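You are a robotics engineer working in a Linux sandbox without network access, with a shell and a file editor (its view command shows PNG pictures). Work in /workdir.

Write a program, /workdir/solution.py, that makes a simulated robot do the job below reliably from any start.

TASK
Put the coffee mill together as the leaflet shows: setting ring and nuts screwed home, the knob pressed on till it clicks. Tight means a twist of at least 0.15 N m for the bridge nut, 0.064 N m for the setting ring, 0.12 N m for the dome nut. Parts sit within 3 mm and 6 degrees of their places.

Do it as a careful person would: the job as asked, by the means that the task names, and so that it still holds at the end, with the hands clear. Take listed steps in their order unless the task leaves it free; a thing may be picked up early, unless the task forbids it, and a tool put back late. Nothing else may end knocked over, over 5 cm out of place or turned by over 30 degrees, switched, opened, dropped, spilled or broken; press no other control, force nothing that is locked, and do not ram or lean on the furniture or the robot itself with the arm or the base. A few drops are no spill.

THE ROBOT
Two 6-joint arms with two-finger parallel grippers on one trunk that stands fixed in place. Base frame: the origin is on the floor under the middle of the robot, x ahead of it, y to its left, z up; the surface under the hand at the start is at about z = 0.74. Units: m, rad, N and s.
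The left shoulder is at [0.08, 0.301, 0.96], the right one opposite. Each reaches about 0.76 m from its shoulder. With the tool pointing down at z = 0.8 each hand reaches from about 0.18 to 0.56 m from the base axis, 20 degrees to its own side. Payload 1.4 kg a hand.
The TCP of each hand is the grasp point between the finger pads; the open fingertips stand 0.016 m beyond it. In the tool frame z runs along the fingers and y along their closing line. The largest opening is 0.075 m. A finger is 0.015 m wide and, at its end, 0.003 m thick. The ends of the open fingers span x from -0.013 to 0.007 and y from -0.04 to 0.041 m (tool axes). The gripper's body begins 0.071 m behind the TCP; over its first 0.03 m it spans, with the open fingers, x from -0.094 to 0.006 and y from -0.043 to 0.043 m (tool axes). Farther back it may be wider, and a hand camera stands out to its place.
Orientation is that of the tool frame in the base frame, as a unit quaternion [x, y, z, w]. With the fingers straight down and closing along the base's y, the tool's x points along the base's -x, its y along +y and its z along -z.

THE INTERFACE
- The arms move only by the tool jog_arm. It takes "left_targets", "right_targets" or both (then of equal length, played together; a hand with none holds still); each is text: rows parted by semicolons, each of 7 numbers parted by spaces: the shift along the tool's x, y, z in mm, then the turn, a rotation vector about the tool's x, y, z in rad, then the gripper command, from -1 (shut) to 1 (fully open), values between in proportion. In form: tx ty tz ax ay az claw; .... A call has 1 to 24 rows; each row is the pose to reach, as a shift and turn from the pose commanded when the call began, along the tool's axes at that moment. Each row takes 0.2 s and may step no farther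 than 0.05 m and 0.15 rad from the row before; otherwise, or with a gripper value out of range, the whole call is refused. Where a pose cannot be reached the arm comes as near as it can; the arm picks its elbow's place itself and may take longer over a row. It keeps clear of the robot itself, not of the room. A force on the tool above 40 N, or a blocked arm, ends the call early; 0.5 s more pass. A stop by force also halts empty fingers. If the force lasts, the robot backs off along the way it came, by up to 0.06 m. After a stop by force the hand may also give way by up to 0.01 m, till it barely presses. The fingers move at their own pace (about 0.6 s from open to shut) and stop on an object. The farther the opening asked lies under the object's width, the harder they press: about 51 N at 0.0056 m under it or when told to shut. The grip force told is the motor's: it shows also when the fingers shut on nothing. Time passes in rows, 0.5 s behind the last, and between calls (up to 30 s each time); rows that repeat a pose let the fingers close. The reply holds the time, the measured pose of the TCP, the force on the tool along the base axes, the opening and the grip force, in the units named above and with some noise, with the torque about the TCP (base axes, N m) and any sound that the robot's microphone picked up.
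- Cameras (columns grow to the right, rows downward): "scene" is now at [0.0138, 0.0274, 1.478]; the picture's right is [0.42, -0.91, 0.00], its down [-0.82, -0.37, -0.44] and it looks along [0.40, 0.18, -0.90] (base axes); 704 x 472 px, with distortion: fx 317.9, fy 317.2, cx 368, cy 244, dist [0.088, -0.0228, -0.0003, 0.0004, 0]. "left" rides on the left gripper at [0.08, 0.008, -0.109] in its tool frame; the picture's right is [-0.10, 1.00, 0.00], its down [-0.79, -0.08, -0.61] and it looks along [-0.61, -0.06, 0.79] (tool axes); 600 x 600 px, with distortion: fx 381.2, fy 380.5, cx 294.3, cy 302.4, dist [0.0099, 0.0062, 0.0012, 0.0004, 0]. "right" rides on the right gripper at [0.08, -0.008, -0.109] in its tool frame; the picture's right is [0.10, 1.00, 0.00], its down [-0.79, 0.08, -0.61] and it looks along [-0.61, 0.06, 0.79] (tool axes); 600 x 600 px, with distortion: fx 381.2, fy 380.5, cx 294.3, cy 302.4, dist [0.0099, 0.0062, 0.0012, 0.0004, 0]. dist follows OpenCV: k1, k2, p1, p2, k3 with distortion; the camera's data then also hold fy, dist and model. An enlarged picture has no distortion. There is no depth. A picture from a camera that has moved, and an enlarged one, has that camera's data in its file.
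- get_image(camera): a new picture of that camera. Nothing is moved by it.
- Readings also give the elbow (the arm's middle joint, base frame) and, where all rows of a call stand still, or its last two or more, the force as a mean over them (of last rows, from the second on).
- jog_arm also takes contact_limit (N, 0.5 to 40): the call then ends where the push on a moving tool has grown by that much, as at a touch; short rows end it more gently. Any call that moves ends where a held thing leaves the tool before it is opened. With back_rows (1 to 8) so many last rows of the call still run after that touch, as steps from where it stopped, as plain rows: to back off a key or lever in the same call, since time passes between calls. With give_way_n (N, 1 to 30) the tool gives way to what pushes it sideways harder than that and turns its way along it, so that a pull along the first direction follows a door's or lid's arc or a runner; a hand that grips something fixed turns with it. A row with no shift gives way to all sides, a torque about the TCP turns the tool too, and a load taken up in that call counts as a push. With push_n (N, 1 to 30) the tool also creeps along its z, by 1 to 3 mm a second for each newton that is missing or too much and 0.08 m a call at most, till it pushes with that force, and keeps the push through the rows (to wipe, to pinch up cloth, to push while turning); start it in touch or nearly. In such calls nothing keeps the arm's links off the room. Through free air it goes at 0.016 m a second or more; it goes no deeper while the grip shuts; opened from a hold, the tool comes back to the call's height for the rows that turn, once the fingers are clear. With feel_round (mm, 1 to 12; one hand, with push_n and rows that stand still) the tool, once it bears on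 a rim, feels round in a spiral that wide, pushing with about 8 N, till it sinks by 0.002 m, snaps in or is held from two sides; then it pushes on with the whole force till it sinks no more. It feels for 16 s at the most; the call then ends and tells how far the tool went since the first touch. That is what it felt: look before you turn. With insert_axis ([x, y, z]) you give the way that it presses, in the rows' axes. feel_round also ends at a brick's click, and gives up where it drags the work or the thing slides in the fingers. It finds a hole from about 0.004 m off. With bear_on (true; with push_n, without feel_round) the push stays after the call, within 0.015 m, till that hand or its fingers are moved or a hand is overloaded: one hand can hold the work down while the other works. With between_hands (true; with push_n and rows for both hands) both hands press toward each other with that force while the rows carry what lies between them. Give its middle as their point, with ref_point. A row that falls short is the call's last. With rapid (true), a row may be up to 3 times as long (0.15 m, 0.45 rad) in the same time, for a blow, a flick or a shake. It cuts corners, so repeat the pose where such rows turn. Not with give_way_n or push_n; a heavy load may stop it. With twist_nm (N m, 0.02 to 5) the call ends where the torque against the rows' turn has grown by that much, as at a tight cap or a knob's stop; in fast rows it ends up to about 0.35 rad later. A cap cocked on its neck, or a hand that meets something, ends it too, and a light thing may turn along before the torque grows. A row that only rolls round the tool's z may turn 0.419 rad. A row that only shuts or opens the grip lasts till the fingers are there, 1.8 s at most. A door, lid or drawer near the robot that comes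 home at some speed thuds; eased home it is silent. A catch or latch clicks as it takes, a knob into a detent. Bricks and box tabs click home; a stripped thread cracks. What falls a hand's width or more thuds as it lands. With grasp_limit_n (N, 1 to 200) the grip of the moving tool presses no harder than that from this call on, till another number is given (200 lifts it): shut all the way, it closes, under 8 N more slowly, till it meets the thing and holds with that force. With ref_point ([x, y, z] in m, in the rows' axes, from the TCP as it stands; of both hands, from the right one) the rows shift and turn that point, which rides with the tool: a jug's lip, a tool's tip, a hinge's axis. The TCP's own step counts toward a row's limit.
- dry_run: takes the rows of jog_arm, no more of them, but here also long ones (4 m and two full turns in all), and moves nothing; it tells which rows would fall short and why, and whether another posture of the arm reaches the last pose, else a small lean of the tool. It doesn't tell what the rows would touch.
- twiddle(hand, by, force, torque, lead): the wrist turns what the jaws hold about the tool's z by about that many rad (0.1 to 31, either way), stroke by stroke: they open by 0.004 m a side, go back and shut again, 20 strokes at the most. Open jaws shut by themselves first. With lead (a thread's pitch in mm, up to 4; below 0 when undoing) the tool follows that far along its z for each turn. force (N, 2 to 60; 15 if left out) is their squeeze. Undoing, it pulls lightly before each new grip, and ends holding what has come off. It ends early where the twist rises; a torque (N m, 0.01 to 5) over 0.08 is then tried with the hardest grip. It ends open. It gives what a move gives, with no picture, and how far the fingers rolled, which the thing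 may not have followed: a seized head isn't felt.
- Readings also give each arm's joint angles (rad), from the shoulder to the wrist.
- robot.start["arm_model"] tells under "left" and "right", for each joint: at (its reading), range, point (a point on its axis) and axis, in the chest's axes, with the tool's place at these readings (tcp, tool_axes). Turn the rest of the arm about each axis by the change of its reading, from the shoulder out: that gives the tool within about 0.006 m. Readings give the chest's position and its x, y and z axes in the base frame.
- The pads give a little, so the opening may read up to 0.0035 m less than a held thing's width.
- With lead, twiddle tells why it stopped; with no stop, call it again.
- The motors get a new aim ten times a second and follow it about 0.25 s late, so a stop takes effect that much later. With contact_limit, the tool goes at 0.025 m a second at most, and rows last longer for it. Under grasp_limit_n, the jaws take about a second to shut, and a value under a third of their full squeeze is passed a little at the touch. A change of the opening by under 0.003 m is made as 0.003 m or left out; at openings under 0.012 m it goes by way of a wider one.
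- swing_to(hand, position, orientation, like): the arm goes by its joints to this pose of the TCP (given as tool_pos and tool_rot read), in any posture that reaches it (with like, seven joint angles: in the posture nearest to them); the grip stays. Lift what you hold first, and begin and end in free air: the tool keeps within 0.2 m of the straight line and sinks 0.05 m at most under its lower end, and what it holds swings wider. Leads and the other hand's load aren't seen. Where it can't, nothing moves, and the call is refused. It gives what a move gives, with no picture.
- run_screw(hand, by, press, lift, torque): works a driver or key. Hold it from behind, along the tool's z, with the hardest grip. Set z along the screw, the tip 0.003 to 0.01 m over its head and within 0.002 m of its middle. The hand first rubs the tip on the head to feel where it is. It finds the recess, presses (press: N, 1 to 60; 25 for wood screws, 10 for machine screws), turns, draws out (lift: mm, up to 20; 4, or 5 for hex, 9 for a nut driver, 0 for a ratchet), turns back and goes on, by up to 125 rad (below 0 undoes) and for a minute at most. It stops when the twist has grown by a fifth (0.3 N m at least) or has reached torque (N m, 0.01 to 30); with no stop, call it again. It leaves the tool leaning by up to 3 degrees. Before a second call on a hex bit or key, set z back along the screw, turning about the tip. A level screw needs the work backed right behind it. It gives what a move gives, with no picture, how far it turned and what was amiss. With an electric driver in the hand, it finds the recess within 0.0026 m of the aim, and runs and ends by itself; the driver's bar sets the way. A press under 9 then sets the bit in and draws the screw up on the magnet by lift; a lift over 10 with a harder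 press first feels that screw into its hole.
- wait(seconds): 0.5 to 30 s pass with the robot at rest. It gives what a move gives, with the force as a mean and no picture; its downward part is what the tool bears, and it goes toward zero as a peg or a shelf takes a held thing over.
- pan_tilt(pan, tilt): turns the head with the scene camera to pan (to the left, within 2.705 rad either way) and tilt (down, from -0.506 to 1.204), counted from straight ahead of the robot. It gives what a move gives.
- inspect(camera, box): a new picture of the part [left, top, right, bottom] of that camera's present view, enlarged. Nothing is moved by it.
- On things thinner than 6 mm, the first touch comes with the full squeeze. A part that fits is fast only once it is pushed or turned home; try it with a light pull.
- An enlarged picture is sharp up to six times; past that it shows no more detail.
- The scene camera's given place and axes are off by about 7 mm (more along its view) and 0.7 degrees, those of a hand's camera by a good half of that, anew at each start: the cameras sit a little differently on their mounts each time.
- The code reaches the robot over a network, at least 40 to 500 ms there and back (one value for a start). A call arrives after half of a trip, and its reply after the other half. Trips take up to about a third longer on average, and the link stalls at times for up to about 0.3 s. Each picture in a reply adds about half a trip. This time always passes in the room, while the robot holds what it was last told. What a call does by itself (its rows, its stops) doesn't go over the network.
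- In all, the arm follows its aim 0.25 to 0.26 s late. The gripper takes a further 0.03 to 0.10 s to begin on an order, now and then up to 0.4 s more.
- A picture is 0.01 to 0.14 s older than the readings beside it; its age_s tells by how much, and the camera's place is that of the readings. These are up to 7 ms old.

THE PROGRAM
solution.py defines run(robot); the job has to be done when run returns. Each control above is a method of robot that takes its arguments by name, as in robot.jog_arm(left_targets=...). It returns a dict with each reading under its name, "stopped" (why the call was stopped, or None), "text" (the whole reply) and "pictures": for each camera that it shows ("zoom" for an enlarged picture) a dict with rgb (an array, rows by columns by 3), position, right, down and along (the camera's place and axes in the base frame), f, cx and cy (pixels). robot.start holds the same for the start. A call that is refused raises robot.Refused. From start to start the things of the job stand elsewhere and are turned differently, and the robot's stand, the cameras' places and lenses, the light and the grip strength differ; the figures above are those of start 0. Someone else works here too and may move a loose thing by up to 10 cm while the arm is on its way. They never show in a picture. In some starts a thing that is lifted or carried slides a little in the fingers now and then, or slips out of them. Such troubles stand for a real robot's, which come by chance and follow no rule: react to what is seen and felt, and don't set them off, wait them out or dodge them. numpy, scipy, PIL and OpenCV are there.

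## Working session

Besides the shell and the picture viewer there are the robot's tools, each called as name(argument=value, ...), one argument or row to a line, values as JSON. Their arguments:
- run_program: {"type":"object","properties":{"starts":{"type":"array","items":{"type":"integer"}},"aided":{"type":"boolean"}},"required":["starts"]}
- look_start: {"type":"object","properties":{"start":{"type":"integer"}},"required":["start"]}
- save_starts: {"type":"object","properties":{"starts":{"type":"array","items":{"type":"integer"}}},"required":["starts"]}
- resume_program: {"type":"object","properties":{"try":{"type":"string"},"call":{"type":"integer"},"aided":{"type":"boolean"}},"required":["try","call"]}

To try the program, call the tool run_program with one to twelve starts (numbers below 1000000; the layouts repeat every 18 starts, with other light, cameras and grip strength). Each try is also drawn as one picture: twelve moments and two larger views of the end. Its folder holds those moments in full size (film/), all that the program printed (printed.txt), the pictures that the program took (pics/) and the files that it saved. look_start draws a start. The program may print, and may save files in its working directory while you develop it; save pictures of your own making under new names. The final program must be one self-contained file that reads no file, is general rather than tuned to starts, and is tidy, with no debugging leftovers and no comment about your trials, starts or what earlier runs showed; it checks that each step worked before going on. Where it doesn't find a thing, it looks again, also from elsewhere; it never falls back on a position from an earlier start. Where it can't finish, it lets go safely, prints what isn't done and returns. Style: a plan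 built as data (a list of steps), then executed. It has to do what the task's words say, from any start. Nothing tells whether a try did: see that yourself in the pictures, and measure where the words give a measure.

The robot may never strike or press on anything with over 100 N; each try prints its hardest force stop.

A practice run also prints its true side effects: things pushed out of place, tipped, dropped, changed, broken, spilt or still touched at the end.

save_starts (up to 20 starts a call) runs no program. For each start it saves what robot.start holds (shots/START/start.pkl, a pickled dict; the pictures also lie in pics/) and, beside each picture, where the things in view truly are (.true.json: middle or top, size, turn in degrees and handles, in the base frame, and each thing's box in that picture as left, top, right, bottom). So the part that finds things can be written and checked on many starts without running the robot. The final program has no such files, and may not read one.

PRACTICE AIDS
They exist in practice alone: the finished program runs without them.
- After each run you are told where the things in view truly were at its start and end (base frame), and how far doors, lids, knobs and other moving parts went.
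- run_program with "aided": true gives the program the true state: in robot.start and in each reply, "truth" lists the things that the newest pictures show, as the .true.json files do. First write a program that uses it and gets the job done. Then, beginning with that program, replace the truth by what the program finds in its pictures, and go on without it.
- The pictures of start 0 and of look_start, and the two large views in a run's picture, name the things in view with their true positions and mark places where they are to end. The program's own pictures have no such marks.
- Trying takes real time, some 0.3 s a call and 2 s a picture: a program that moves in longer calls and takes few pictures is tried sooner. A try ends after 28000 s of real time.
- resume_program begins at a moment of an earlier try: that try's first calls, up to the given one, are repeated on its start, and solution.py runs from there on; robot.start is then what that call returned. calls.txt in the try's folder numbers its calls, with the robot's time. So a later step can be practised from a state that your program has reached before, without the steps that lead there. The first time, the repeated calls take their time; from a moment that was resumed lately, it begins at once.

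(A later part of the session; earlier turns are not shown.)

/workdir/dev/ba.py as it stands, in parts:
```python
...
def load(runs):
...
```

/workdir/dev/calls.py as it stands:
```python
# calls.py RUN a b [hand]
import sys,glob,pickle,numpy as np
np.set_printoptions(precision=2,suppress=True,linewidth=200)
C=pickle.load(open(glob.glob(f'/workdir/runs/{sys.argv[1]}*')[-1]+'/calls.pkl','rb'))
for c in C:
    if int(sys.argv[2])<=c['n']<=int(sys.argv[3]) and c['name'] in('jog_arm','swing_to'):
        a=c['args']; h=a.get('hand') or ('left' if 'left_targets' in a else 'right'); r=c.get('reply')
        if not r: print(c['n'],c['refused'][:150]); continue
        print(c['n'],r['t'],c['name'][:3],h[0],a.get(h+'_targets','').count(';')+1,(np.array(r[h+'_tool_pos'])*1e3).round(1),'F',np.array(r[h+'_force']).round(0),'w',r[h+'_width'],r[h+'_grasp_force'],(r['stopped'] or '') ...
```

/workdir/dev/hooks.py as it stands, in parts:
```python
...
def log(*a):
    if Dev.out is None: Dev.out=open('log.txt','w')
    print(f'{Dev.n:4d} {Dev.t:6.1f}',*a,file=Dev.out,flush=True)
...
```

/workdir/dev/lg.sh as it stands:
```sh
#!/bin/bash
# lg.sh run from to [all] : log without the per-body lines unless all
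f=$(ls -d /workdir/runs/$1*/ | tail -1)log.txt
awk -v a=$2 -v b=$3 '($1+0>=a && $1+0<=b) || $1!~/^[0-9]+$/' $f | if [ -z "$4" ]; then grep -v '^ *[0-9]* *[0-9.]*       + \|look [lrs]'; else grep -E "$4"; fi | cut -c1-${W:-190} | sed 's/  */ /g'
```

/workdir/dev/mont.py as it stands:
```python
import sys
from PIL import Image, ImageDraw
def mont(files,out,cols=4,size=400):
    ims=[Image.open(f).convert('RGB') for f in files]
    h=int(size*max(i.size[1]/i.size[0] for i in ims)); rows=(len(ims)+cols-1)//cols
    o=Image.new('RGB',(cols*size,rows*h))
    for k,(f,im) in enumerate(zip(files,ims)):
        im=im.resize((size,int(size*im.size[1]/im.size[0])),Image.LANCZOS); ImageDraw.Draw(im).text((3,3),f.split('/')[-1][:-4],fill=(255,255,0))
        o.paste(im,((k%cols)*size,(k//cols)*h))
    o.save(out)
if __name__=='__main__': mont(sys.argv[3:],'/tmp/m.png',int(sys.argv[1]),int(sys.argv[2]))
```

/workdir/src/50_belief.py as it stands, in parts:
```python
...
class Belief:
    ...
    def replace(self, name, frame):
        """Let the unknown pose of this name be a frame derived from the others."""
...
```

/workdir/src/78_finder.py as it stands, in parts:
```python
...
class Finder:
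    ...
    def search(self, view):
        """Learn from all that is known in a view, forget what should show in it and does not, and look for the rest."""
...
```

```bash
cd /workdir && W=140 dev/lg.sh 035_start138 972 1211 'TROUB|STEADY|OVER|REFUSED|DONE|TWIST' | awk '/TWIST/{printf "%s ", $4; next} {print ""; printf "%s  ", $0}' | cut -c1-220 | head -40; W=170 dev/lg.sh 035_start138 1211 1299 'TROUB|took|ROUTE|PUT|CONF|LIFT|jog_arm|DONE|VIEW' | head -30; grep SITES runs/035_start*/log.txt | cut -c1-120
```

```text
 972 1399.1 DONE screw setting ring [0.4 5.75 0.54] [([0.347, 0.076, 0.877], -144.0, 0)]  
 986 1433.9 STEADY 1.5888067225013267 -1.4111932774986733 [ 1.26 0.62 2.12 -0.76 1.23 0.47] lean 83.24154372328596 0.0355 7.711699673000  
 995 1448.8 OVER [0.39 5.58 0.71] [[(877, -143.0)], [(845, 33.0)], [(804, 0.0)]]  0.05 
1002 1461.7 OVER [0.27 4.91 0.64] [[(876, -142.0)], [(845, 178.0)], [(804, 0.0)]]  -0.03 0.04 -0.02 0.04 0.01 0.0 0.0 0.01 0.01 -0.01 0.05 
1023 1484.0 OVER [0.34 4.93 0.55] [[(876, -133.0)], [(845, 178.0)], [(804, 0.0)]]  0.02 
1034 1500.7 OVER [0.15 4.13 0.58] [[(876, -134.0)], [(845, -3.0)], [(804, 0.0)]]  0.03 
1045 1517.2 OVER [0.04 3.42 0.61] [[(875, -134.0)], [(845, 178.0)], [(804, 0.0)]]  0.04 
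1057 1534.7 OVER [0.18 2.91 0.6 ] [[(874, -134.0)], [(845, -3.0)], [(804, 0.0)]]  0.05 
1066 1549.1 OVER [0.25 2.41 0.64] [[(874, -134.0)], [(845, 178.0)], [(804, 0.0)]]  0.05 
1078 1566.8 OVER [0.34 1.94 0.82] [[(873, -134.0)], [(845, -3.0)], [(804, 0.0)]]  0.05 
1085 1579.5 OVER [0.29 1.39 0.6 ] [[(873, -134.0)], [(845, 178.0)], [(804, 0.0)]]  -0.01 -0.04 -0.02 0.0 -0.02 0.01 0.0 0.0 -0.01 -0.01 0.02 
1105 1601.4 OVER [0.32 1.29 0.86] [[(873, -134.0)], [(845, 177.0)], [(804, 0.0)]]  0.0 
1113 1615.3 OVER [0.1 0.39 0.75] [[(872, -134.0)], [(845, -2.0)], [(804, 0.0)]]  0.22 
1119 1627.5 OVER [0.12 0.46 0.74] [[(872, -132.0)], [(845, 45.0)], [(804, 0.0)]]  0.02 0.05 0.09 0.06 0.05 0.09 0.03 0.02 0.03 0.03 0.02 -0.03 -0.03 -0.03 -0.06 -0.08 -0.1 -0.11 -0.13 -0.16 -0.14 -0.1 -0.01 0.04 0.08 0.0
1167 1704.5 TROUBLE the setting ring is tight before it is home  
1167 1704.5 DONE screw setting ring [0.87 3.02 0.33] [([0.347, 0.075, 0.872], -133.0, 0)]  
1177 1731.0 STEADY 1.587969257646161 -1.412030742353839 [ 1.26 0.63 2.13 -0.76 1.23 0.48] lean 82.96561455998244 0.0348 8.59605990399998  
1187 1747.2 OVER [0.82 1.27 0.33] [[(872, -134.0)], [(845, 43.0)], [(804, 0.0)]]  0.21 
1195 1761.1 OVER [0.27 0.43 0.78] [[(872, -10.0)], [(845, 167.0)], [(804, 0.0)]]  0.1 0.18 
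1206 1772.1 REFUSED swing_to it found no way there; nothing moved  
1206 1772.1 TROUBLE swing_to was refused: it found no way there; nothing moved  
1211 1795.3 DONE screw setting ring [0.2 0.21 0.15] [([0.346, 0.075, 0.872], -10.0, 0)]  
1211 1795.3 DONE screw setting ring [0.2 0.21 0.15] [([0.346, 0.075, 0.872], -10.0, 0)]
1211 1795.3 ROUTE lock washer right lean 9 direct [ 0.13 0.86 1.48 0.77 -0.16 1.7 ] 1.2s
1215 1802.8 CONFIRM lock washer True err 3 2 -0 tilt 1/0
1224 1812.0 took lock washer 0.0226 34.1 [-0.3 0. -0.6 -0. 1.1 -0. ]
1226 1813.7 LIFTED lock washer [-0.3 -0.1 -0.7 0.2 0.9 0. ] Mz 0.01 F [-1.4 0.4 -1.9] lead [ 2. -18. -9. 7. 2. 5.] open 0.0226 34.1
1226 1813.7 TROUBLE the lock washer cannot be put there as it is held
1226 1813.7 TROUBLE the lock washer cannot be put there as it is held
1235 1827.1 CONFIRM lock washer False err 4 1 -2 tilt 3/0
1235 1827.1 PUT
1235 1827.1 TROUBLE no way to bring the lock washer to its place
1238 1847.2 VIEW right [ 0.37 -0.13 0.75] True [ 0.46 0.52 1.93 0.7 -0.02 0.88]
1240 1847.2 CONFIRM lock washer True err 3 1 -1 tilt 1/0
1240 1847.2 ROUTE lock washer left lean 1 direct [-1.03 1.25 0.71 1.17 -0.02 1.84] 10.0s
1247 1876.3 TROUBLE the left arm was stopped on its way
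1247 1876.3 ROUTE lock washer left lean 1 direct [-0.88 1.22 0.76 1.14 -0.02 -1.93] 10.8s
1252 1897.0 CONFIRM lock washer True err 3 1 0 tilt 1/0
1264 1909.9 took lock washer 0.0215 34.1 [-0.8 -0. 0.4 0. 0. -0. ]
1266 1911.6 LIFTED lock washer [-0.1 0. 0.7 0.1 0.2 -0. ] Mz -0.03 F [ 0.4 0.1 -2.2] lead [ -2. -19. -15. 10. -4. -2.] open 0.0215 33.7
1299 1953.4 DONE lower lock washer [0.23 0.07 0.13] [([0.346, 0.076, 0.877], -173.0, 0)]
 reply = self.call('jog_arm', **{arm.hand + '_targets': text}, **options)
runs/035_start135/log.txt:  41   50.4 SITES [0.43 0.08] 134 24.4 best [0.35 0.12] 90 1.9 97 2.4s
runs/035_start135/log.txt:  64   76.8 SITES [0.35 0.12] 90 1.7 best [0.35 0.12] 90 1.7 97 2.3s
runs/035_start136/log.txt:  40   49.6 SITES [0.5  0.11] 74 73.4 best [0.37 0.14] 120 -0.0 97 2.0s
runs/035_start136/log.txt:  69   81.2 SITES [0.36 0.15] 120 -0.5 best [0.36 0.15] 120 -0.5 97 2.1s
runs/035_start137/log.txt:  41   57.8 SITES [0.36 0.23] 134 6.8 best [0.33 0.19] 105 1.6 97 2.6s
runs/035_start137/log.txt:  66   89.8 SITES [0.33 0.19] 105 2.6 best [0.34 0.19] 90 1.9 97 2.7s
runs/035_start138/log.txt:  41   57.8 SITES [0.42 0.01] 86 44.9 best [0.35 0.08] 0 5.0 97 2.4s
runs/035_start138/log.txt:  66   90.6 SITES [0.35 0.08] 0 4.9 best [0.35 0.08] 0 4.9 97 2.5s
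runs/035_start139/log.txt:  48   81.0 SITES [0.47 0.1 ] -105 24.6 best [0.43 0.11] -90 8.1 97 2.6s
runs/035_start139/log.txt:  81  134.4 SITES [0.42 0.11] -90 19.4 best [0.43 0.11] -90 8.1 97 2.8s
runs/035_start139/log.txt: 107  168.8 SITES [0.43 0.11] -90 19.6 best [0.43 0.11] -90 8.0 97 2.6s
runs/035_start140/log.txt:  42   64.5 SITES [0.31 0.14] -108 19.5 best [0.35 0.14] 120 -1.0 97 2.9s
runs/035_start140/log.txt:  72  105.9 SITES [0.35 0.14] 120 -1.0 best [0.35 0.14] 120 -1.0 97 2.3s
runs/035_start141/log.txt:  41   50.2 SITES [0.39 0.22] 165 20.9 best [0.34 0.19] 105 1.5 97 1.7s
runs/035_start141/log.txt:  64   75.7 SITES [0.34 0.19] 105 1.4 best [0.34 0.19] 105 1.4 97 1.7s
runs/035_start142/log.txt:  43   71.8 SITES [0.34 0.07] -127 14.3 best [0.34 0.09] 120 -0.1 97 2.7s
runs/035_start142/log.txt:  68  108.9 SITES [0.34 0.09] 120 -0.0 best [0.34 0.09] 120 -0.1 97 2.6s
runs/035_start143/log.txt:  40   53.7 SITES [0.35 0.2 ] -102 18.4 best [0.35 0.15] 120 -0.9 97 3.2s
runs/035_start143/log.txt:  63   84.1 SITES [0.35 0.15] 121 0.1 best [0.34 0.16] 120 -0.7 97 3.2s
runs/035_start144/log.txt:  41   69.2 SITES [0.35 0.27] 85 15.1 best [0.34 0.17] 105 -0.1 97 2.3s
runs/035_start144/log.txt:  64   99.0 SITES [0.34 0.17] 105 -0.1 best [0.34 0.17] 105 -0.1 97 2.2s
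```

```bash
cd /workdir && cat > dev/tw.py <<'E'
# tw.py RUNPREFIX [stepname] : last tightening of every screw step: twists, lead torque, true yaws before/after
import sys,glob,re
for d in sorted(glob.glob(f'/workdir/runs/{sys.argv[1]}*/')):
    step=None; tw=[]; overs=[]; tries=0
    for l in open(d+'log.txt'):
        p=l.split()
        if len(p)<3: continue
        if p[2]=='STEP': step=' '.join(p[5:]); tw=[]; overs=[]; tries=0
        if p[2]=='OVER':
            tries+=len(tw)>1; prev=tw; tw=[]; overs.append(re.sub(r'\s+',' ',l.split('OVER')[1].strip()).replace('.0)',')'))
        if p[2]=='TWIST': tw.append((float(p[3]),float(re.search(r'(-?\d+)\.\] open',l)[1])))
        if p[2]=='DONE' and tw and (len(sys.argv)<3 or sys.argv[2] in step):
            print(d[-4:-1],step[-8:],f'n{len(overs)} x{tries} slip{prev[-1:]}',' '.join(f'{a*100:.0f}/{abs(b):.0f}' for a,b in tw[-14:]),len(tw),'|',overs[-1].split(']',1)[1].replace('[','').replace(']',''),'->',l.split('],')[-1].strip()[:-2]); tw=[]
E
python3 dev/tw.py 035 ring; python3 dev/tw.py 035 dome;  python3 dev/tw.py 035 'bridge nut'
```

```text
136 ing ring n10 x0 slip[(0.23, -34.0)] 6/15 16/36 26/42 3 |  (872, -162), (845, -3), (804, 120) -> -162.0, 0
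137 ing ring n13 x3 slip[(0.03, -19.0)] -11/6 -10/7 -1/13 4/18 5/28 5/28 12/30 6/33 5/24 8/25 5/28 11/29 16/40 13 |  (872, -115), (845, 122), (804, 106) -> -115.0, 0
138 ing ring n12 x2 slip[(0.22, -33.0)] -14/3 -10/5 -1/15 4/24 8/23 9/30 11/31 7/32 9/27 8/31 10/30 10/37 12/27 15/31 34 |  (872, -132), (845, 45), (804, 0) -> -133.0, 0
138 ing ring n14 x2 slip[(0.21, -32.0)] 10/18 18/34 2 |  (872, -10), (845, 167), (804, 0) -> -10.0, 0
140 ing ring n9 x0 slip[(0.06, -19.0)] 6/18 12/24 14/24 3 |  (872, -15), (845, 178), (804, 120) -> -15.0, 180
141 ing ring n10 x0 slip[(0.19, -31.0)] 10/18 24/32 2 |  (872, 36), (845, 1), (804, 104) -> 36.0, 0
142 ing ring n10 x0 slip[(0.22, -32.0)] 8/16 14/30 18/33 3 |  (872, -93), (845, -109), (804, 120) -> -92.0, 0
143 ing ring n18 x0 slip[(0.24, -32.0)] 8/17 19/34 2 |  (872, -102), (845, 86), (804, 120) -> -101.0, 0
144 ing ring n11 x1 slip[(0.08, -20.0)] 2/15 6/26 11/31 9/30 7/34 11/30 12/28 7 |  (872, -6), (845, 91), (804, 105) -> -6.0, 0
136 dome nut n16 x2 slip[(0.02, 11.0)] 9/16 13/36 24/38 20/37 4 |  (897, -115), (845, -12), (804, 120) -> -117.0, 0
137 dome nut n13 x1 slip[(0.09, 17.0)] 18/36 22/33 15/38 19/32 20/39 22/35 20/33 22/43 19/39 20/37 22/37 18/40 25/38 19/36 22 |  (897, -58), (845, 127), (804, 106) -> -94.0, 0
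140 dome nut n15 x2 slip[(0.15, 18.0)] 9/16 13/33 23/38 21/48 4 |  (897, 114), (845, 169), (804, 120) -> 112.0, 0
141 dome nut n13 x1 slip[(0.08, 13.0)] -2/11 9/24 16/34 13/34 16/37 19/35 17/31 13/35 20/40 22/35 18/32 22/42 23/38 13 |  (897, -90), (845, -54), (804, 104) -> -109.0, 0
142 dome nut n13 x1 slip[(0.08, 21.0)] 12/29 14/29 10/32 11/28 12/30 10/28 11/23 10/26 10/24 13/32 11/24 11/31 26/34 29/42 15 |  (897, 104), (845, -100), (804, 120) -> 82.0, 0
143 dome nut n13 x1 slip[(0.06, 19.0)] 6/14 11/28 16/35 23/29 18/35 15/33 18/33 17/32 19/36 16/33 26/41 21/39 12 |  (897, 169), (845, 82), (804, 120) -> 152.0, 0
144 dome nut n14 x2 slip[(0.09, 16.0)] 22/31 20/30 18/32 16/27 14/32 24/36 16/38 21/37 18/37 18/35 20/37 19/38 20/39 30/35 26 |  (897, 122), (845, 33), (804, 105) -> 78.0, 0
135 ge nut 1 n11 x0 slip[(0.02, 21.0)] 6/18 18/37 21/34 20/34 20/38 27/48 33/41 7 |  (745, 62), (862, 39), (845, 26), (804, 90) -> 29.0, 0
135 ge nut 2 n11 x0 slip[(0.08, 20.0)] 2/19 16/30 19/30 16/42 30/41 23/49 6 |  (862, 23), (862, 29), (845, 26), (804, 90) -> 29.0, 0
136 ge nut 1 n11 x0 slip[(0.09, 21.0)] -3/14 14/32 18/31 21/40 23/47 28/37 6 |  (862, -147), (755, -51), (845, -148), (804, 120) -> -51.0, 0
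136 ge nut 2 n11 x0 slip[(0.1, 21.0)] 7/18 23/41 25/45 29/45 4 |  (862, -154), (862, 167), (845, -148), (804, 120) -> 162.0, 0
137 ge nut 1 n12 x1 slip[(0.06, 24.0)] 0/19 18/37 16/36 25/38 25/45 5 |  (755, 141), (862, -9), (845, 122), (804, 106) -> -15.0, 0
137 ge nut 2 n11 x0 slip[(0.08, 23.0)] 10/19 15/33 23/37 21/41 43/47 5 |  (862, -117), (862, -15), (845, 121), (804, 106) -> -15.0, 0
138 ge nut 1 n11 x0 slip[(0.03, 19.0)] 21/38 23/36 15/25 13/25 12/26 4/19 2/14 -4/7 -11/6 -6/9 3/22 15/32 27/47 30/48 19 |  (862, 171), (745, 178), (845, 31), (804, 0) -> 178.0, 0
138 ge nut 2 n12 x1 slip[(0.1, 32.0)] 9/15 16/30 19/37 17/38 23/45 27/42 6 |  (862, 163), (862, -170), (845, 31), (804, 0) -> -179.0, 0
140 ge nut 1 n13 x2 slip[(0.1, 21.0)] 2/10 -11/15 -7/16 2/24 8/27 14/35 23/40 19/38 24/40 26/42 10 |  (862, 108), (845, -165), (804, 120) -> 69.0, 0
140 ge nut 2 n11 x0 slip[(0.06, 27.0)] 6/18 21/38 25/42 31/43 4 |  (862, 100), (862, -58), (845, -164), (804, 120) -> -62.0, 0
141 ge nut 1 n11 x0 slip[(0.08, 26.0)] -8/7 9/17 9/24 18/34 16/46 19/39 28/48 28/49 8 |  (745, 15), (862, -144), (845, -139), (804, 104) -> -151.0, 0
141 ge nut 2 n11 x0 slip[(0.06, 25.0)] 11/22 21/37 19/39 26/42 30/40 5 |  (862, 26), (862, -151), (845, -140), (804, 104) -> -151.0, 0
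142 ge nut 1 n13 x2 slip[(0.06, 26.0)] -7/5 -7/8 5/14 9/23 28/39 37/51 6 |  (862, 140), (755, 53), (845, 94), (804, 120) -> 53.0, 0
142 ge nut 2 n11 x0 slip[(0.07, 27.0)] 3/19 23/35 18/40 34/51 4 |  (862, 140), (862, -85), (845, 95), (804, 120) -> -88.0, 0
143 ge nut 1 n11 x0 slip[(0.08, 22.0)] -6/12 -9/12 -5/10 -5/17 10/26 6/38 15/36 25/40 25/46 9 |  (755, -15), (862, 154), (845, 17), (804, 120) -> 148.0, 0
143 ge nut 2 n12 x1 slip[(0.06, 24.0)] 1/18 17/36 23/41 24/43 25/42 26/50 6 |  (862, 108), (862, 148), (845, 16), (804, 120) -> 148.0, 0
144 ge nut 1 n11 x0 slip[(0.1, 18.0)] 8/19 14/36 23/37 16/42 20/43 26/49 26/49 7 |  (755, 63), (862, -55), (845, 88), (804, 105) -> -65.0, 0
144 ge nut 2 n12 x1 slip[(0.07, 21.0)] 3/20 18/37 13/35 20/35 23/39 35/44 6 |  (862, -73), (862, -65), (845, 88), (804, 105) -> -65.0, 0
```

```bash
cd /workdir && cat > /tmp/b.py <<'E'
import glob,re,numpy as np,collections
D=collections.defaultdict(list)
for f in glob.glob('/workdir/runs/035*/log.txt'):
    cam=None
    for l in open(f):
        if ' look ' in l: cam=l.split()[3]; ff=float(l.split()[4][1:])
        m=re.search(r'\+ ([a-z ]+?)[ 12]*n *(\d+) q(\S+) s *(\S+) mv \[(.*?)\] err (\S+) (\S+) (\S+)',l)
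        if m and cam!='scene':
            mv=[float(x) for x in m[5].split()]; D[m[1]].append((float(m[3]),mv[2],float(m[8]),ff))
for k,v in D.items():
    v=np.array(v); z=v[v[:,3]>500]; print(f'{k:14s} n{len(v):5d} q{v[:,0].mean():.2f} mvz {v[:,1].mean():.2f} zoomed q{z[:,0].mean():.2f} mvz {z[:,1].mean():.2f} errz {v[:,2].mean():.2f} sd {v[:,2].std():.2f}')
E
python3 /tmp/b.py; sed -n 50,82p src/40_shapes.py; grep -h "GLANCE True" runs/035*/log.txt | sed 's/  */ /g' | cut -d' ' -f5- | cut -c1-90 | awk 'NR%6==0' | head -24; grep -c BLOCKED runs/035*/log.txt | tr '\n' ' '
```

```text
case           n 1896 q0.75 mvz 0.06 zoomed q0.76 mvz 0.07 errz 1.05 sd 0.30
spindle        n 1726 q0.59 mvz 0.08 zoomed q0.58 mvz 0.10 errz -0.37 sd 0.54
drawer         n  401 q0.66 mvz 0.23 zoomed q0.66 mvz 0.21 errz -0.58 sd 0.55
dome nut       n  584 q0.55 mvz 0.04 zoomed q0.52 mvz 0.03 errz -0.15 sd 1.33
ring burr      n 1607 q0.66 mvz -0.12 zoomed q0.65 mvz -0.18 errz -0.25 sd 0.42
bridge nut     n 2212 q0.65 mvz -0.08 zoomed q0.64 mvz -0.07 errz -0.46 sd 0.58
right board    n 1137 q0.65 mvz -0.06 zoomed q0.64 mvz -0.08 errz -0.43 sd 0.32
lock washer    n  981 q0.71 mvz 0.04 zoomed q0.69 mvz 0.02 errz 0.01 sd 0.49
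bridge         n 1521 q0.72 mvz -0.07 zoomed q0.71 mvz -0.11 errz 0.03 sd 0.39
funnel         n 1572 q0.82 mvz 0.29 zoomed q0.83 mvz 0.30 errz -0.17 sd 0.26
thrust washer  n  400 q0.75 mvz 0.04 zoomed q0.77 mvz -0.04 errz -0.53 sd 0.70
setting ring   n  883 q0.56 mvz -0.31 zoomed q0.51 mvz -0.29 errz -0.09 sd 0.74
bush           n  833 q0.69 mvz -0.15 zoomed q0.69 mvz -0.20 errz -0.02 sd 0.76
crank          n  622 q0.73 mvz 0.12 zoomed q0.73 mvz 0.10 errz 0.09 sd 0.62
left board     n 1027 q0.69 mvz -0.12 zoomed q0.68 mvz -0.13 errz 0.57 sd 0.18
knob           n  479 q0.70 mvz -0.02 zoomed q0.67 mvz 0.01 errz 0.55 sd 0.50

SHAPES = {
    'case': case_shape(),
    'drawer': drawer_shape(),
    'ring burr': turned('steel', lathe([(15.0, 0), (21.8, 0), (21.8, 17.4), (21.3, 17.9), (18.7, 17.9), (15.0, 0)], 36)),
    'spindle': turned('steel', lathe([(0, 0), (4.0, 0), (4.0, 5.0), (13.5, 5.0), (13.5, 10.0), (6.7, 27.0), (3.9, 27.0),
                                      (3.9, 82.2), (3.1, 83.0), (3.1, 94.1), (2.4, 94.1), (2.4, 103.2), (0, 103.2)], 20)),
    'funnel': turned('brass', lathe([(22.6, 0.3), (26.0, 0.3), (26.0, 8.5), (41.8, 35.8), (39.7, 35.8), (22.6, 8.7),
                                     (22.6, 0.3)], 44)),
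    'bridge': bridge_shape(),
    'bush': turned('copper', lathe([(4.4, 0.2), (6.9, 0.2), (6.9, 6.2), (10.9, 6.2), (10.9, 14.0), (10.3, 14.8),
                                    (4.4, 14.8), (4.4, 0.2)])),
    'bridge nut': turned('brass', tube(3.5, 9.6, 10.9, 0.6)),
    'thrust washer': turned('red', tube(4.6, 14.0, 1.9)),
    'setting ring': turned('brass', tube(4.3, 17.5, 8.9, 0.7)),
    'lock washer': turned('steel', tube(4.6, 11.9, 1.8)),
    'crank': crank_shape(),
    'dome nut': turned('steel', lathe([(0, 0), (8.6, 0), (8.6, 12.2), (4.0, 15.8), (0, 15.8)])),
    'knob': turned('walnut', lathe([(0, 0.2), (8.4, 0.2), (9.0, 6.6), (13.5, 21.0), (13.8, 23.6), (11.5, 31.2),
                                    (5.8, 33.9), (0, 34.8)])),
    'left board': board_shape(lathe([(9, 9.6), (9, 20), (4.5, 20), (4.5, 9.6)], 16, (92, 8)),
                              block(28, 36, -84, -48, 9.6, 19), block(88, 96, -84, -48, 9.6, 19)),
    'right board': board_shape(peg(-13.5, 92.5, (8, 9.6), (8, 19), (3.8, 19), (3.8, 23)),
                               peg(-92, 4.5, (8, 9.6), (8, 19), (3.8, 19), (3.8, 23)), peg(-92, 90, (3.5, 9.6), (3.5, 23)),
                               block(-18, -10, -10, 18, 9.6, 19), block(47, 55, -10, 18, 9.6, 24)),
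    'leaflet': Shape([('paper', capped(*(np.array([(x, -96.5, 0), (x, 96.5, 0), (x, 50, 265)], float)
                                         for x in (-210, 210))))]),
}
NAMES = [name for kind in SHAPES for name in ((kind + ' 1', kind + ' 2') if kind == 'bridge nut' else (kind,))]
# What the heavier things weigh in the hand (kg), and where (mm).
MASSES = {'case': (0.45, (0, 0, 40)), 'drawer': (0.08, (0, -60, 15)), 'ring burr': (0.08, (0, 0, 8)), 'spindle': (0.08, (0, 0, 27)),
          'funnel': (0.08, (0, 0, 20)), 'bridge': (0.1, (0, 0, 4)), 'setting ring': (0.06, (0, 0, 4)),
          'crank': (0.05, (27, 0, 7))}
True bush 0.66 before [0.6 0.7 0.3] after [0.8 0.7 0.5] sight [ 0.51 -0.13 -0.85]
True funnel None before [ 1.8 -0.6 0.2] after [ 1.8 -0.6 0.2] sight [ 0.45 -0.45 -0.77]
True setting ring None before [ 0.7 -0.5 2.6] after [ 0.7 -0.5 2.6] sight [-0.04 -0.04 -1.
True drawer 0.8 before [-0.5 1.2 0.9] after [-1.9 0.7 -0. ] sight [ 0.13 -0.53 -0.84]
True bridge nut 1 0.74 before [-0.6 -0.2 0.5] after [-0.4 -0.4 0.1] sight [ 0.48 -0.27 -0.
dome nut None before [ 1. 0.6 -2.1] after [ 1. 0.6 -2.1] sight [ 0.35 0.37 -0.86]
True bridge 0.71 before [ 0. -0.2 0.5] after [-0. -0.3 0.2] sight [ 0.55 0.01 -0.83]
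True setting ring None before [0. 0.6 0.9] after [0.1 0.6 0.9] sight [-0.14 -0.54 -0.83]
True drawer 0.67 before [-0.8 -0.4 -0.4] after [-0.7 -0.4 -0.3] sight [ 0.35 -0.6 -0.72]
True bridge nut 1 None before [1.1 0.9 1.1] after [1.1 0.9 1.1] sight [-0.39 -0.38 -0.84]
dome nut None before [ 0.2 -0.8 -1.4] after [ 0.2 -0.8 -1.4] sight [-0.15 -0.53 -0.84]
True bridge 0.91 before [0.2 0.9 0.4] after [0.1 0.8 0.1] sight [ 0.15 -0.54 -0.83]
True lock washer None before [ 0.2 -0.4 -0.1] after [ 0.2 -0.4 -0.1] sight [-0.28 -0.49 -0
True spindle 0.73 before [ 0.2 -0.8 0. ] after [ 0.2 -0.8 -0. ] sight [ 0.54 -0.15 -0.83]
True thrust washer 0.75 before [-0.1 0.2 -0.9] after [-0.1 0.3 -0.4] sight [ 0.14 -0.23 -0
knob None before [-0. -0.4 1.3] after [-0. -0.4 1.3] sight [-0.08 -0.03 -1. ]
True bush None before [ 0. -0.7 0.8] after [ 0. -0.7 0.7] sight [-0.25 -0.26 -0.93]
crank 0.76 before [ 0.9 -0.7 -0.2] after [ 0.9 -0.5 -0. ] sight [-0.02 -0.71 -0.7 ]
True funnel None before [ 1.2 -0.9 0.2] after [ 1.2 -0.9 0.2] sight [ 0.2 -0.61 -0.77]
True setting ring None before [0.8 0.2 1.9] after [0.8 0.2 1.9] sight [-0.14 -0.11 -0.98]
runs/035_start135/log.txt:0 runs/035_start136/log.txt:0 runs/035_start137/log.txt:0 runs/035_start138/log.txt:0 runs/035_start139/log.txt:0 runs/035_start140/log.txt:0 runs/035_start141/log.txt:0 runs/035_start142/log.txt:0 runs/035_start143/log.txt:0 runs/035_start144/log.txt:0 
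```

```bash
cd /workdir && W=260 dev/lg.sh 035_start138 1241 1247 'jog_arm|swing' | head -4; python3 dev/calls.py 035_start138 1245 1247 | cut -c1-250; for a in "140 374 449" "143 163 243" "138 438 550"; do set -- $a; W=150 dev/lg.sh 035_start$1 $2 $3 'TROUB|ROUTE|PUT|LIFT' | cut -d'M' -f1 | uniq | head -12; done; for a in "140 605 700" "137 555 600" "139 179 263"; do set -- $a; echo == $1; W=150 dev/lg.sh 035_start$1 $2 $3 'TROUB|ROUTE|FOUND|MISS|VIEW|\? ' | uniq -f2 | head -22; done
```

```text
 reply = self.call('jog_arm', **{arm.hand + '_targets': text}, **options)
1245 1872.7 jog l 24 [542.4 169.5 854. ] F [-12.   5.  -1.] w 0.0377 0.0  
1246 1875.2 jog l 9 [ 372.2 -131.4  793.3] F [-3.  3. -1.] w 0.0377 0.0  
1247 1876.3 jog l 2 [ 370.8 -128.5  788.7] F [ 4. -6. -1.] w 0.0377 0.0  
 374 504.9 ROUTE bush left lean 20 direct [-0.56 1.24 0.81 0.99 0.33 -1.88] 0.7s
 389 530.7 LIFTED bush [ 0.9 0. -0.8 0.1 -0.3 0. ] 
 389 530.7 TROUBLE the bush cannot be put there as it is held
 398 545.2 PUT
 398 545.2 ROUTE bush left lean 0 direct [-1.07 0.66 1.87 0.61 0. 0.23] 1.5s
 413 564.2 LIFTED bush [-0.8 0. -1.1 -0. -0.6 -0. ] 
 449 610.5 ROUTE bridge nut 1 left lean 1 direct [ 0.69 0.22 2.57 0.35 -0.01 -0.84] 0.2s
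 163 210.9 ROUTE ring burr left lean 1 direct [ 0.31 0.82 1.49 0.83 -0. -0.47] 0.8s
 177 227.3 LIFTED ring burr [-0.2 -0. -2.3 0.1 0.4 0. ] 
 177 227.3 TROUBLE the ring burr cannot be put there as it is held
 187 243.8 PUT
 187 243.8 ROUTE ring burr left lean 0 direct [-1.12 0.87 1.41 0.87 -0. 0.45] 1.0s
 200 254.5 LIFTED ring burr [-1.1 0. -0.9 -0.2 0.1 0. ] 
 200 254.5 TROUBLE the ring burr cannot be put there as it is held
 209 267.0 PUT
 209 267.0 ROUTE ring burr left lean 10 direct [-0.88 0.62 1.93 0.59 0.18 -1.66] 1.1s
 225 283.2 LIFTED ring burr [ 0.4 0. -0.2 -0. 0.4 -0. ] 
 243 313.6 ROUTE spindle left lean 0 direct [ 0.06 -0.03 2.51 0.66 0. 0.14] 0.1s
 438 557.7 ROUTE bush right lean 30 [ 0.34 -0.07 0.74] [ 0.23 1. 1.22 0.39 -0.01 -0.03] 2.3s
 457 595.3 LIFTED bush [-1.1 -0.1 -0.1 0. -0.3 -0. ] 
 467 611.7 PUT
 467 611.7 ROUTE bush left lean 0 direct [-1.01 0.98 1.26 0.91 -0. 1.61] 1.4s
 488 648.3 LIFTED bush [-0.1 0. -1.8 -0.1 -0.4 0. ] 
 488 648.3 TROUBLE the bush cannot be put there as it is held
 499 671.0 PUT
 499 671.0 ROUTE bush left lean 0 direct [-0.28 0.88 1.45 0.81 -0. -1.71] 1.0s
 513 685.6 LIFTED bush [ 0.8 0. -0.1 -0. -0.1 0. ] 
 550 728.2 ROUTE bridge nut 1 left lean 1 direct [-0.06 0.8 1.58 0.76 -0.02 -1.06] 0.1s
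== 140
 629 900.0 ? bridge nut 2 m0.29 q0.54 [ 0.34 -0.19 0.76] 0.3s
 629 900.0 MISSING ['bridge nut 2']
 633 920.9 VIEW left [0.43 0.18 0.75] True [-0.26 0.59 1.62 0.92 0.01 1.77]
 633 920.9 ? bridge nut 2 m0.47 q0.80 [ 0.44 -0.02 0.74] 0.5s
 633 920.9 FOUND bridge nut 2 0.47 [ 0.44 -0.01 0.76] err 116 -190 -107 tilt 1/0
 633 920.9 MISSING []
 633 920.9 ROUTE bridge nut 2 left lean 9 direct [-0.54 1.03 1.17 0.93 0.16 -1.58] 0.3s
 638 931.6 ? bridge nut 2 m0.13 q0.48 [ 0.5 -0.03 0.76] 0.7s
 638 931.6 TROUBLE the bridge nut 2 is not where it was
 663 943.1 ? bridge nut 2 m0.27 q0.51 [ 0.34 -0.19 0.76] 0.6s
 663 943.1 MISSING ['bridge nut 2']
 667 964.6 VIEW left [0.43 0.18 0.75] True [-0.26 0.59 1.62 0.92 0.01 1.77]
 667 964.6 ? bridge nut 2 m0.27 q0.32 [0.4 0.18 0.74] 0.4s
 667 964.6 MISSING ['bridge nut 2']
 673 982.6 VIEW right [ 0.26 -0.42 0.76] True [-0.43 -0.03 2.43 0.71 -0. 1.79]
 673 982.6 ? bridge nut 2 m0.22 q0.75 [ 0.31 -0.28 0.75] 0.5s
 673 982.6 MISSING ['bridge nut 2']
 677 994.2 VIEW right [ 0.26 -0.17 0.76] True [ 0.52 -0.05 2.44 0.72 0.02 -0.67]
 677 994.2 ? bridge nut 2 m0.19 q0.26 [ 0.16 -0.19 0.75] 0.6s
 677 994.2 MISSING ['bridge nut 2']
 684 1014.1 VIEW left [0.26 0.34 0.76] True [ 0.34 -0.08 2.47 0.73 0. 1.84]
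 684 1014.1 ? bridge nut 2 m0.69 q0.77 [0.18 0.48 0.74] 0.3s
== 137
 555 820.7 ROUTE bridge nut 2 left lean 11 direct [ 0.34 0.96 1.32 0.8 0.18 -1.82] 0.1s
 559 827.0 ? bridge nut 2 m0.26 q0.51 [0.42 0.41 0.76] 0.4s
 559 827.0 TROUBLE the bridge nut 2 is not where it was
 583 835.2 ? bridge nut 2 m0.78 q0.78 [0.46 0.44 0.76] 0.2s
 583 835.2 FOUND bridge nut 2 0.78 [0.46 0.44 0.76] err -6 4 0 tilt 0/0
 583 835.2 MISSING []
 583 835.2 ROUTE bridge nut 2 left lean 0 direct [0.23 0.77 1.63 0.74 0. 1.8 ] 0.1s
 588 853.5 ? bridge nut 2 m0.64 q0.64 [0.46 0.44 0.76] 0.1s
== 139
 179 272.1 TROUBLE the left arm was stopped on its way
 179 272.1 TROUBLE the drawer has slipped out of the fingers
 203 278.9 ? drawer m0.26 q0.26 [0.48 0.43 0.77] 0.4s
 203 278.9 ? spindle m0.41 q0.45 [0.32 0.21 0.75] 0.7s
 203 278.9 FOUND spindle 0.41 [0.32 0.21 0.75] err 2 -6 3 tilt 98/99
 203 278.9 MISSING ['drawer']
 206 297.8 VIEW left [0.5 0.14 0.76] True [-0.15 0.72 1.46 0.9 0.23 1.07]
 206 297.8 ? drawer m0.29 q0.33 [0.6 0.01 0.76] 0.6s
 206 297.8 ? thrust washer m0.16 q0.51 [ 0.65 -0.02 0.74] 0.1s
 206 297.8 MISSING ['drawer', 'thrust washer']
 210 310.6 VIEW left [0.46 0.53 0.75] True [ 0.46 0.59 1.67 0.7 0.01 -1.76]
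 210 310.6 ? drawer m0.33 q0.33 [0.49 0.45 0.77] 0.6s
 210 310.6 ? thrust washer m0.10 q0.31 [0.47 0.38 0.75] 0.1s
 210 310.6 MISSING ['drawer', 'thrust washer']
 215 323.9 VIEW right [ 0.49 -0.19 0.75] True [ 0.27 0.7 1.44 1.05 -0.03 0.9 ]
 215 323.9 ? drawer m0.30 q0.31 [ 0.38 -0.31 0.76] 0.4s
 215 323.9 ? thrust washer m0.16 q0.49 [ 0.5 -0.14 0.76] 0.1s
 215 323.9 MISSING ['drawer', 'thrust washer']
 220 338.0 VIEW left [0.66 0.35 0.76] True [ 0.11 0.94 1.12 0.78 0.11 -0.79]
 220 338.0 ? drawer m0.24 q0.27 [0.69 0.42 0.77] 0.6s
 220 338.0 ? thrust washer m0.09 q0.31 [0.58 0.24 0.75] 0.1s
 220 338.0 MISSING ['drawer', 'thrust washer']
```

```bash
cd /workdir && python3 dev/mont.py 3 450 runs/035_start139/ov/{0210,0206}.jpg runs/035_start140/ov/0633.jpg; python3 - <<'E'
import pickle,numpy as np
np.set_printoptions(precision=3,suppress=True,linewidth=200)
c=pickle.load(open('/workdir/runs/035_start138/calls.pkl','rb'))
for x in c[1243:1249]:
    print(x['n'],x['name'],x['before']['left'][0],x['before']['left'][1][:3,3],x.get('reply',{}).get('left_joint angles'),[k for k in x.get('reply',{}) if ' ' in k and not k.startswith(('left_','right_','chest','head'))])
E
sed -n 1,80p src/35_kinematics.py | grep -n "LIMITS\|def inverse" | head
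```

```text
1244 swing_to [ 1.6    0.347  1.405  1.299 -0.    -0.002] [0.05  0.639 0.982] [-1.6, 0.349, 0.0, 1.403, 1.3, 1.571, 0.0] []
1245 jog_arm [ 1.6    0.349  1.403  1.301 -0.    -0.   ] [0.05  0.639 0.98 ] [0.36, 1.049, 0.0, 0.757, 1.318, 1.597, -1.382] ["left joints allow a turn about the tool's z of"]
1246 jog_arm [-0.36   1.052  0.75   1.322 -0.026  1.382] [0.541 0.171 0.851] [1.037, 1.225, 0.0, 0.654, 1.272, 1.611, -1.868] ["left joints allow a turn about the tool's z of"]
1247 jog_arm [-1.036  1.221  0.663  1.266 -0.04   1.869] [ 0.373 -0.137  0.788] [1.035, 1.22, 0.0, 0.684, 1.258, 1.611, -1.868] ["left joints allow a turn about the tool's z of"]
1248 swing_to [-1.035  1.22   0.683  1.259 -0.04   1.868] [ 0.372 -0.131  0.793] [1.035, 1.223, 0.0, 0.677, 1.267, 1.611, -1.868] []
1249 jog_arm [-1.036  1.226  0.67   1.271 -0.04   1.867] [ 0.371 -0.129  0.789] [0.927, 1.267, 0.0, 0.489, 1.484, 1.604, 0.824] ["left joints allow a turn about the tool's z of"]
6:LIMITS = np.array([(-1.9, 1.9), (-0.7, 2.05), (0.45, 2.8), (-1.535, 1.535), (-1.535, 1.535), (-2.059, 2.059)])
45:def inverse(hand, T):
64:    return np.minimum(q - LIMITS[:, 0], LIMITS[:, 1] - q).min(-1)
```

View /tmp/m.png

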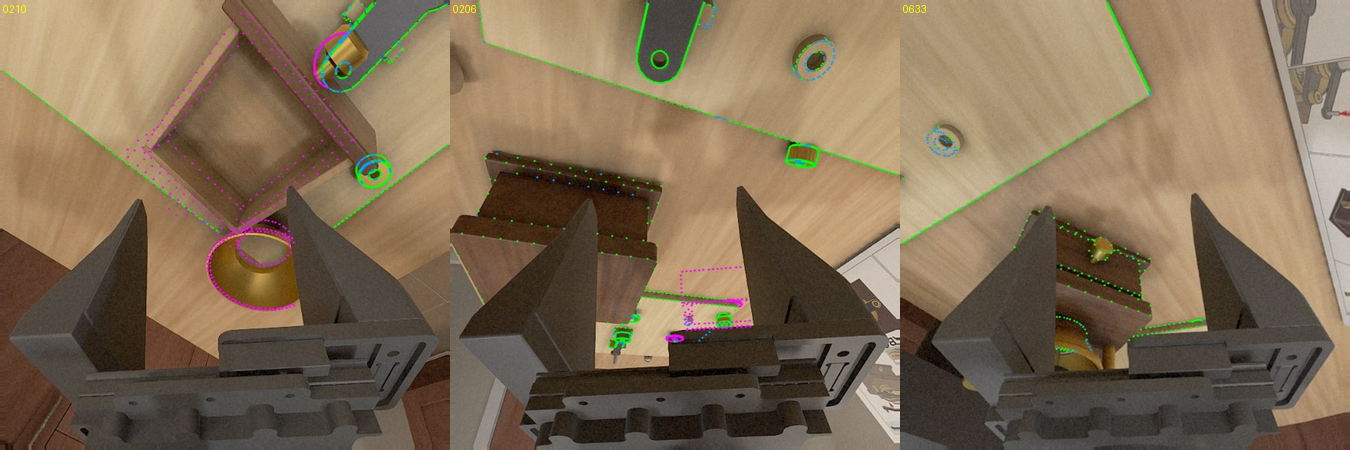

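```bash
cd /workdir && cat > /tmp/b.py <<'E'
import glob,re,numpy as np,collections
R=[]
for f in sorted(glob.glob('/workdir/runs/035*/log.txt')):
    cur=None
    for l in open(f):
        if ' look ' in l:
            p=l.split(); cur=[] if p[3]!='scene' and float(p[4][1:])<450 else None
            if cur is not None: R.append((f[-11:-8],p[0],cur))
        m=re.search(r'([+-]) ([a-z ]+?)[ 12]*n *(\d+) q(\S+) s *(\S+) mv',l)
        if m and cur is not None: cur.append((m[2],min(int(m[3]),100),float(m[4]),m[1]=='+'))
S=[(sum(n*q*ok for _,n,q,ok in c)/sum(n for _,n,q,ok in c),s,k,c) for s,k,c in R if c]
print(len(S),np.percentile([s[0] for s in S],[1,3,5,10,25,50,90]).round(2))
for s in sorted(S)[:22]: print(f'{s[0]:.2f}',s[1],s[2],' '.join(f"{'+' if ok else '-'}{a.replace(' ','')[:7]}{q:.2f}" for a,n,q,ok in s[3]))
E
python3 /tmp/b.py; cat src/10_geometry.py | grep "^def\|^[A-Z]"; grep -n "def circle\|def level" -A3 src/20_mesh.py; sed -n 70,94p src/30_view.py
```

```text
789 [0.19 0.43 0.53 0.61 0.66 0.7  0.76]
0.00 135 723 -crank0.77 -setting0.70 -thrustw0.84 -lockwas0.32 -knob0.31 -rightbo0.44
0.00 144 351 -bush0.70 -drawer0.57 -rightbo0.59
0.06 136 937 +case0.70 -lockwas0.27 -domenut0.27 -crank0.74 -rightbo0.52
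0.09 135 713 -crank0.78 -setting0.69 -thrustw0.83 -lockwas0.71 +rightbo0.46
0.16 141 1006 +bridge0.54 +bridgen0.52 +setting0.51 +bush0.45 +domenut0.63 -thrustw0.38 +lockwas0.45 +spindle0.80 -crank0.47 -crank0.44 -crank0.36 -crank0.34 -crank0.40 -crank0.19 -crank0.34 -crank0.12 -crank0.31 -crank0.11 -crank0.32
0.18 139 223 -funnel0.79 +leftboa0.44
0.18 135 697 +crank0.48 -setting0.09 -thrustw0.15 -lockwas0.24 +rightbo0.42
0.19 135 727 -crank0.79 -setting0.69 +thrustw0.84 -lockwas0.15 -rightbo0.50
0.20 135 705 +crank0.46 -setting0.10 -thrustw0.10 -lockwas0.27 +rightbo0.45
0.21 135 382 -setting0.15 -bush0.11 +rightbo0.63
0.21 135 767 -case0.17 -funnel0.20 -bridge0.26 +thrustw0.80 +ringbur0.52 -bridgen0.19 +spindle0.41 -bridgen0.21 -leftboa0.07 -rightbo0.62 +leaflet0.79
0.23 135 701 -crank0.85 +setting0.65 -thrustw0.09 -lockwas0.63 +knob0.71 -rightbo0.17
0.25 142 1101 +bridge0.71 +funnel0.57 +setting0.58 +bridgen0.57 +bush0.47 +spindle0.86 +domenut0.44 +thrustw0.67 +bridgen0.66 +lockwas0.47 +leftboa0.71 -crank0.38 -crank0.41 -crank0.32 -crank0.38 -crank0.34 -crank0.27 -crank0.31 -crank0.26 -crank0.28 -crank0.25 -crank0.22
0.25 138 1450 +bridge0.69 +setting0.51 +bush0.59 +bridgen0.58 +bridgen0.53 +domenut0.60 +thrustw0.61 +lockwas0.46 +spindle0.80 +funnel0.63 -crank0.61 -crank0.35 -crank0.30 -crank0.35 -crank0.34 -crank0.22 -crank0.34 -crank0.15 -crank0.34 -crank0.12 -crank0.37
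0.26 144 1248 +bridge0.76 +bridgen0.68 +setting0.63 +bush0.69 +domenut0.62 +funnel0.61 +thrustw0.43 +bridgen0.68 +lockwas0.75 +spindle0.65 -crank0.61 -crank0.35 -crank0.32 -crank0.38 -crank0.33 -crank0.17 -crank0.37 -crank0.17 -crank0.38 -crank0.17 -crank0.39
0.26 140 1191 +bridge0.75 +setting0.51 +bridgen0.69 +bush0.68 +funnel0.70 +thrustw0.67 +domenut0.54 +bridgen0.72 +spindle0.89 +leftboa0.52 -crank0.63 -crank0.45 -crank0.29 -crank0.41 -crank0.32 -crank0.42 -crank0.32 -crank0.40 -crank0.33 -crank0.44 -crank0.36
0.27 137 558 -bridgen0.05 +leftboa0.53
0.29 135 746 -case0.19 +bridge0.57 -funnel0.21 +thrustw0.75 -ringbur0.36 -bush0.23 -bridgen0.14 -leftboa0.13 +leaflet0.87
0.29 141 621 -setting0.12 +rightbo0.58
0.29 136 1125 +bridge0.79 +funnel0.64 +setting0.67 +bridgen0.72 +bush0.83 +spindle0.73 +domenut0.65 +thrustw0.67 +bridgen0.73 +lockwas0.58 +leftboa0.78 -crank0.46 -crank0.38 -crank0.39 -crank0.47 -crank0.38 -crank0.45 -crank0.35 -crank0.36 -crank0.31 -crank0.38 -crank0.32
0.37 135 386 -setting0.18 +bush0.64 +rightbo0.48
0.40 138 1381 -knob0.17 +domenut0.60 +rightbo0.61
MM = 0.001
UP = np.array([0.0, 0.0, 1.0])
ALL_ROUND = np.arange(24) * np.pi / 12
def unit(v):
def norm(v):
def skew(v):
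def rot(v):
def rotvec(R):
def pose(R=None, p=(0, 0, 0)):
def shift(x=0.0, y=0.0, z=0.0):
def turn(x=0.0, y=0.0, z=0.0):
def inv(T):
def apply(T, points):
def nudged(T, d):
def gap(A, B):
def swing(a, b):
def stood(T, goal, turned):
def angle(a, b):
def yaw_of(T):
def wrap(a, period=2 * np.pi):
3:def circle(r, n=28, at=(0, 0)):
4-    a = (np.arange(n) + 0.5) * 2 * np.pi / n
5-    return np.c_[np.cos(a), np.sin(a)] * r * (1 + (np.pi / n) ** 2 / 3) + at
6-
--
16:def level(outline, z):
17-    return np.c_[outline, np.full(len(outline), float(z))]
18-
19-
    grey = step.mean(-1, keepdims=True)
    return np.sqrt(grey[..., 0] ** 2 + 2 * ((step - grey) ** 2).sum(-1))


def hidden(points, solids, slack=0.0008):
    """Which points lie behind any of the solids (shape, pose), all in the camera's frame."""
    depth = np.linalg.norm(points, axis=1)
    rays = points / depth[:, None]
    out = np.zeros(len(points), bool)
    for shape, T in solids:
        centre = apply(T, shape.centre)
        ahead = rays @ centre
        near = np.flatnonzero(~out & (centre @ centre - ahead ** 2 < shape.radius ** 2)
                              & (depth > ahead - shape.radius))
        if not len(near):
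            continue
        eye = -T[:3, :3].T @ T[:3, 3]
        plane = ((shape.tris[:, 0] - eye) * shape.normals).sum(1)
        front = plane < 0
        a, b, c = (shape.tris[front] - eye).transpose(1, 0, 2)
        d = (rays[near] @ T[:3, :3]).astype(np.float32)
        inside = np.ones((len(near), len(a)), bool)
        for u, v in ((a, b), (b, c), (c, a)):
            inside &= d @ unit(np.cross(u, v)).T.astype(np.float32) <= 1e-7
        i, j = np.nonzero(inside)
```

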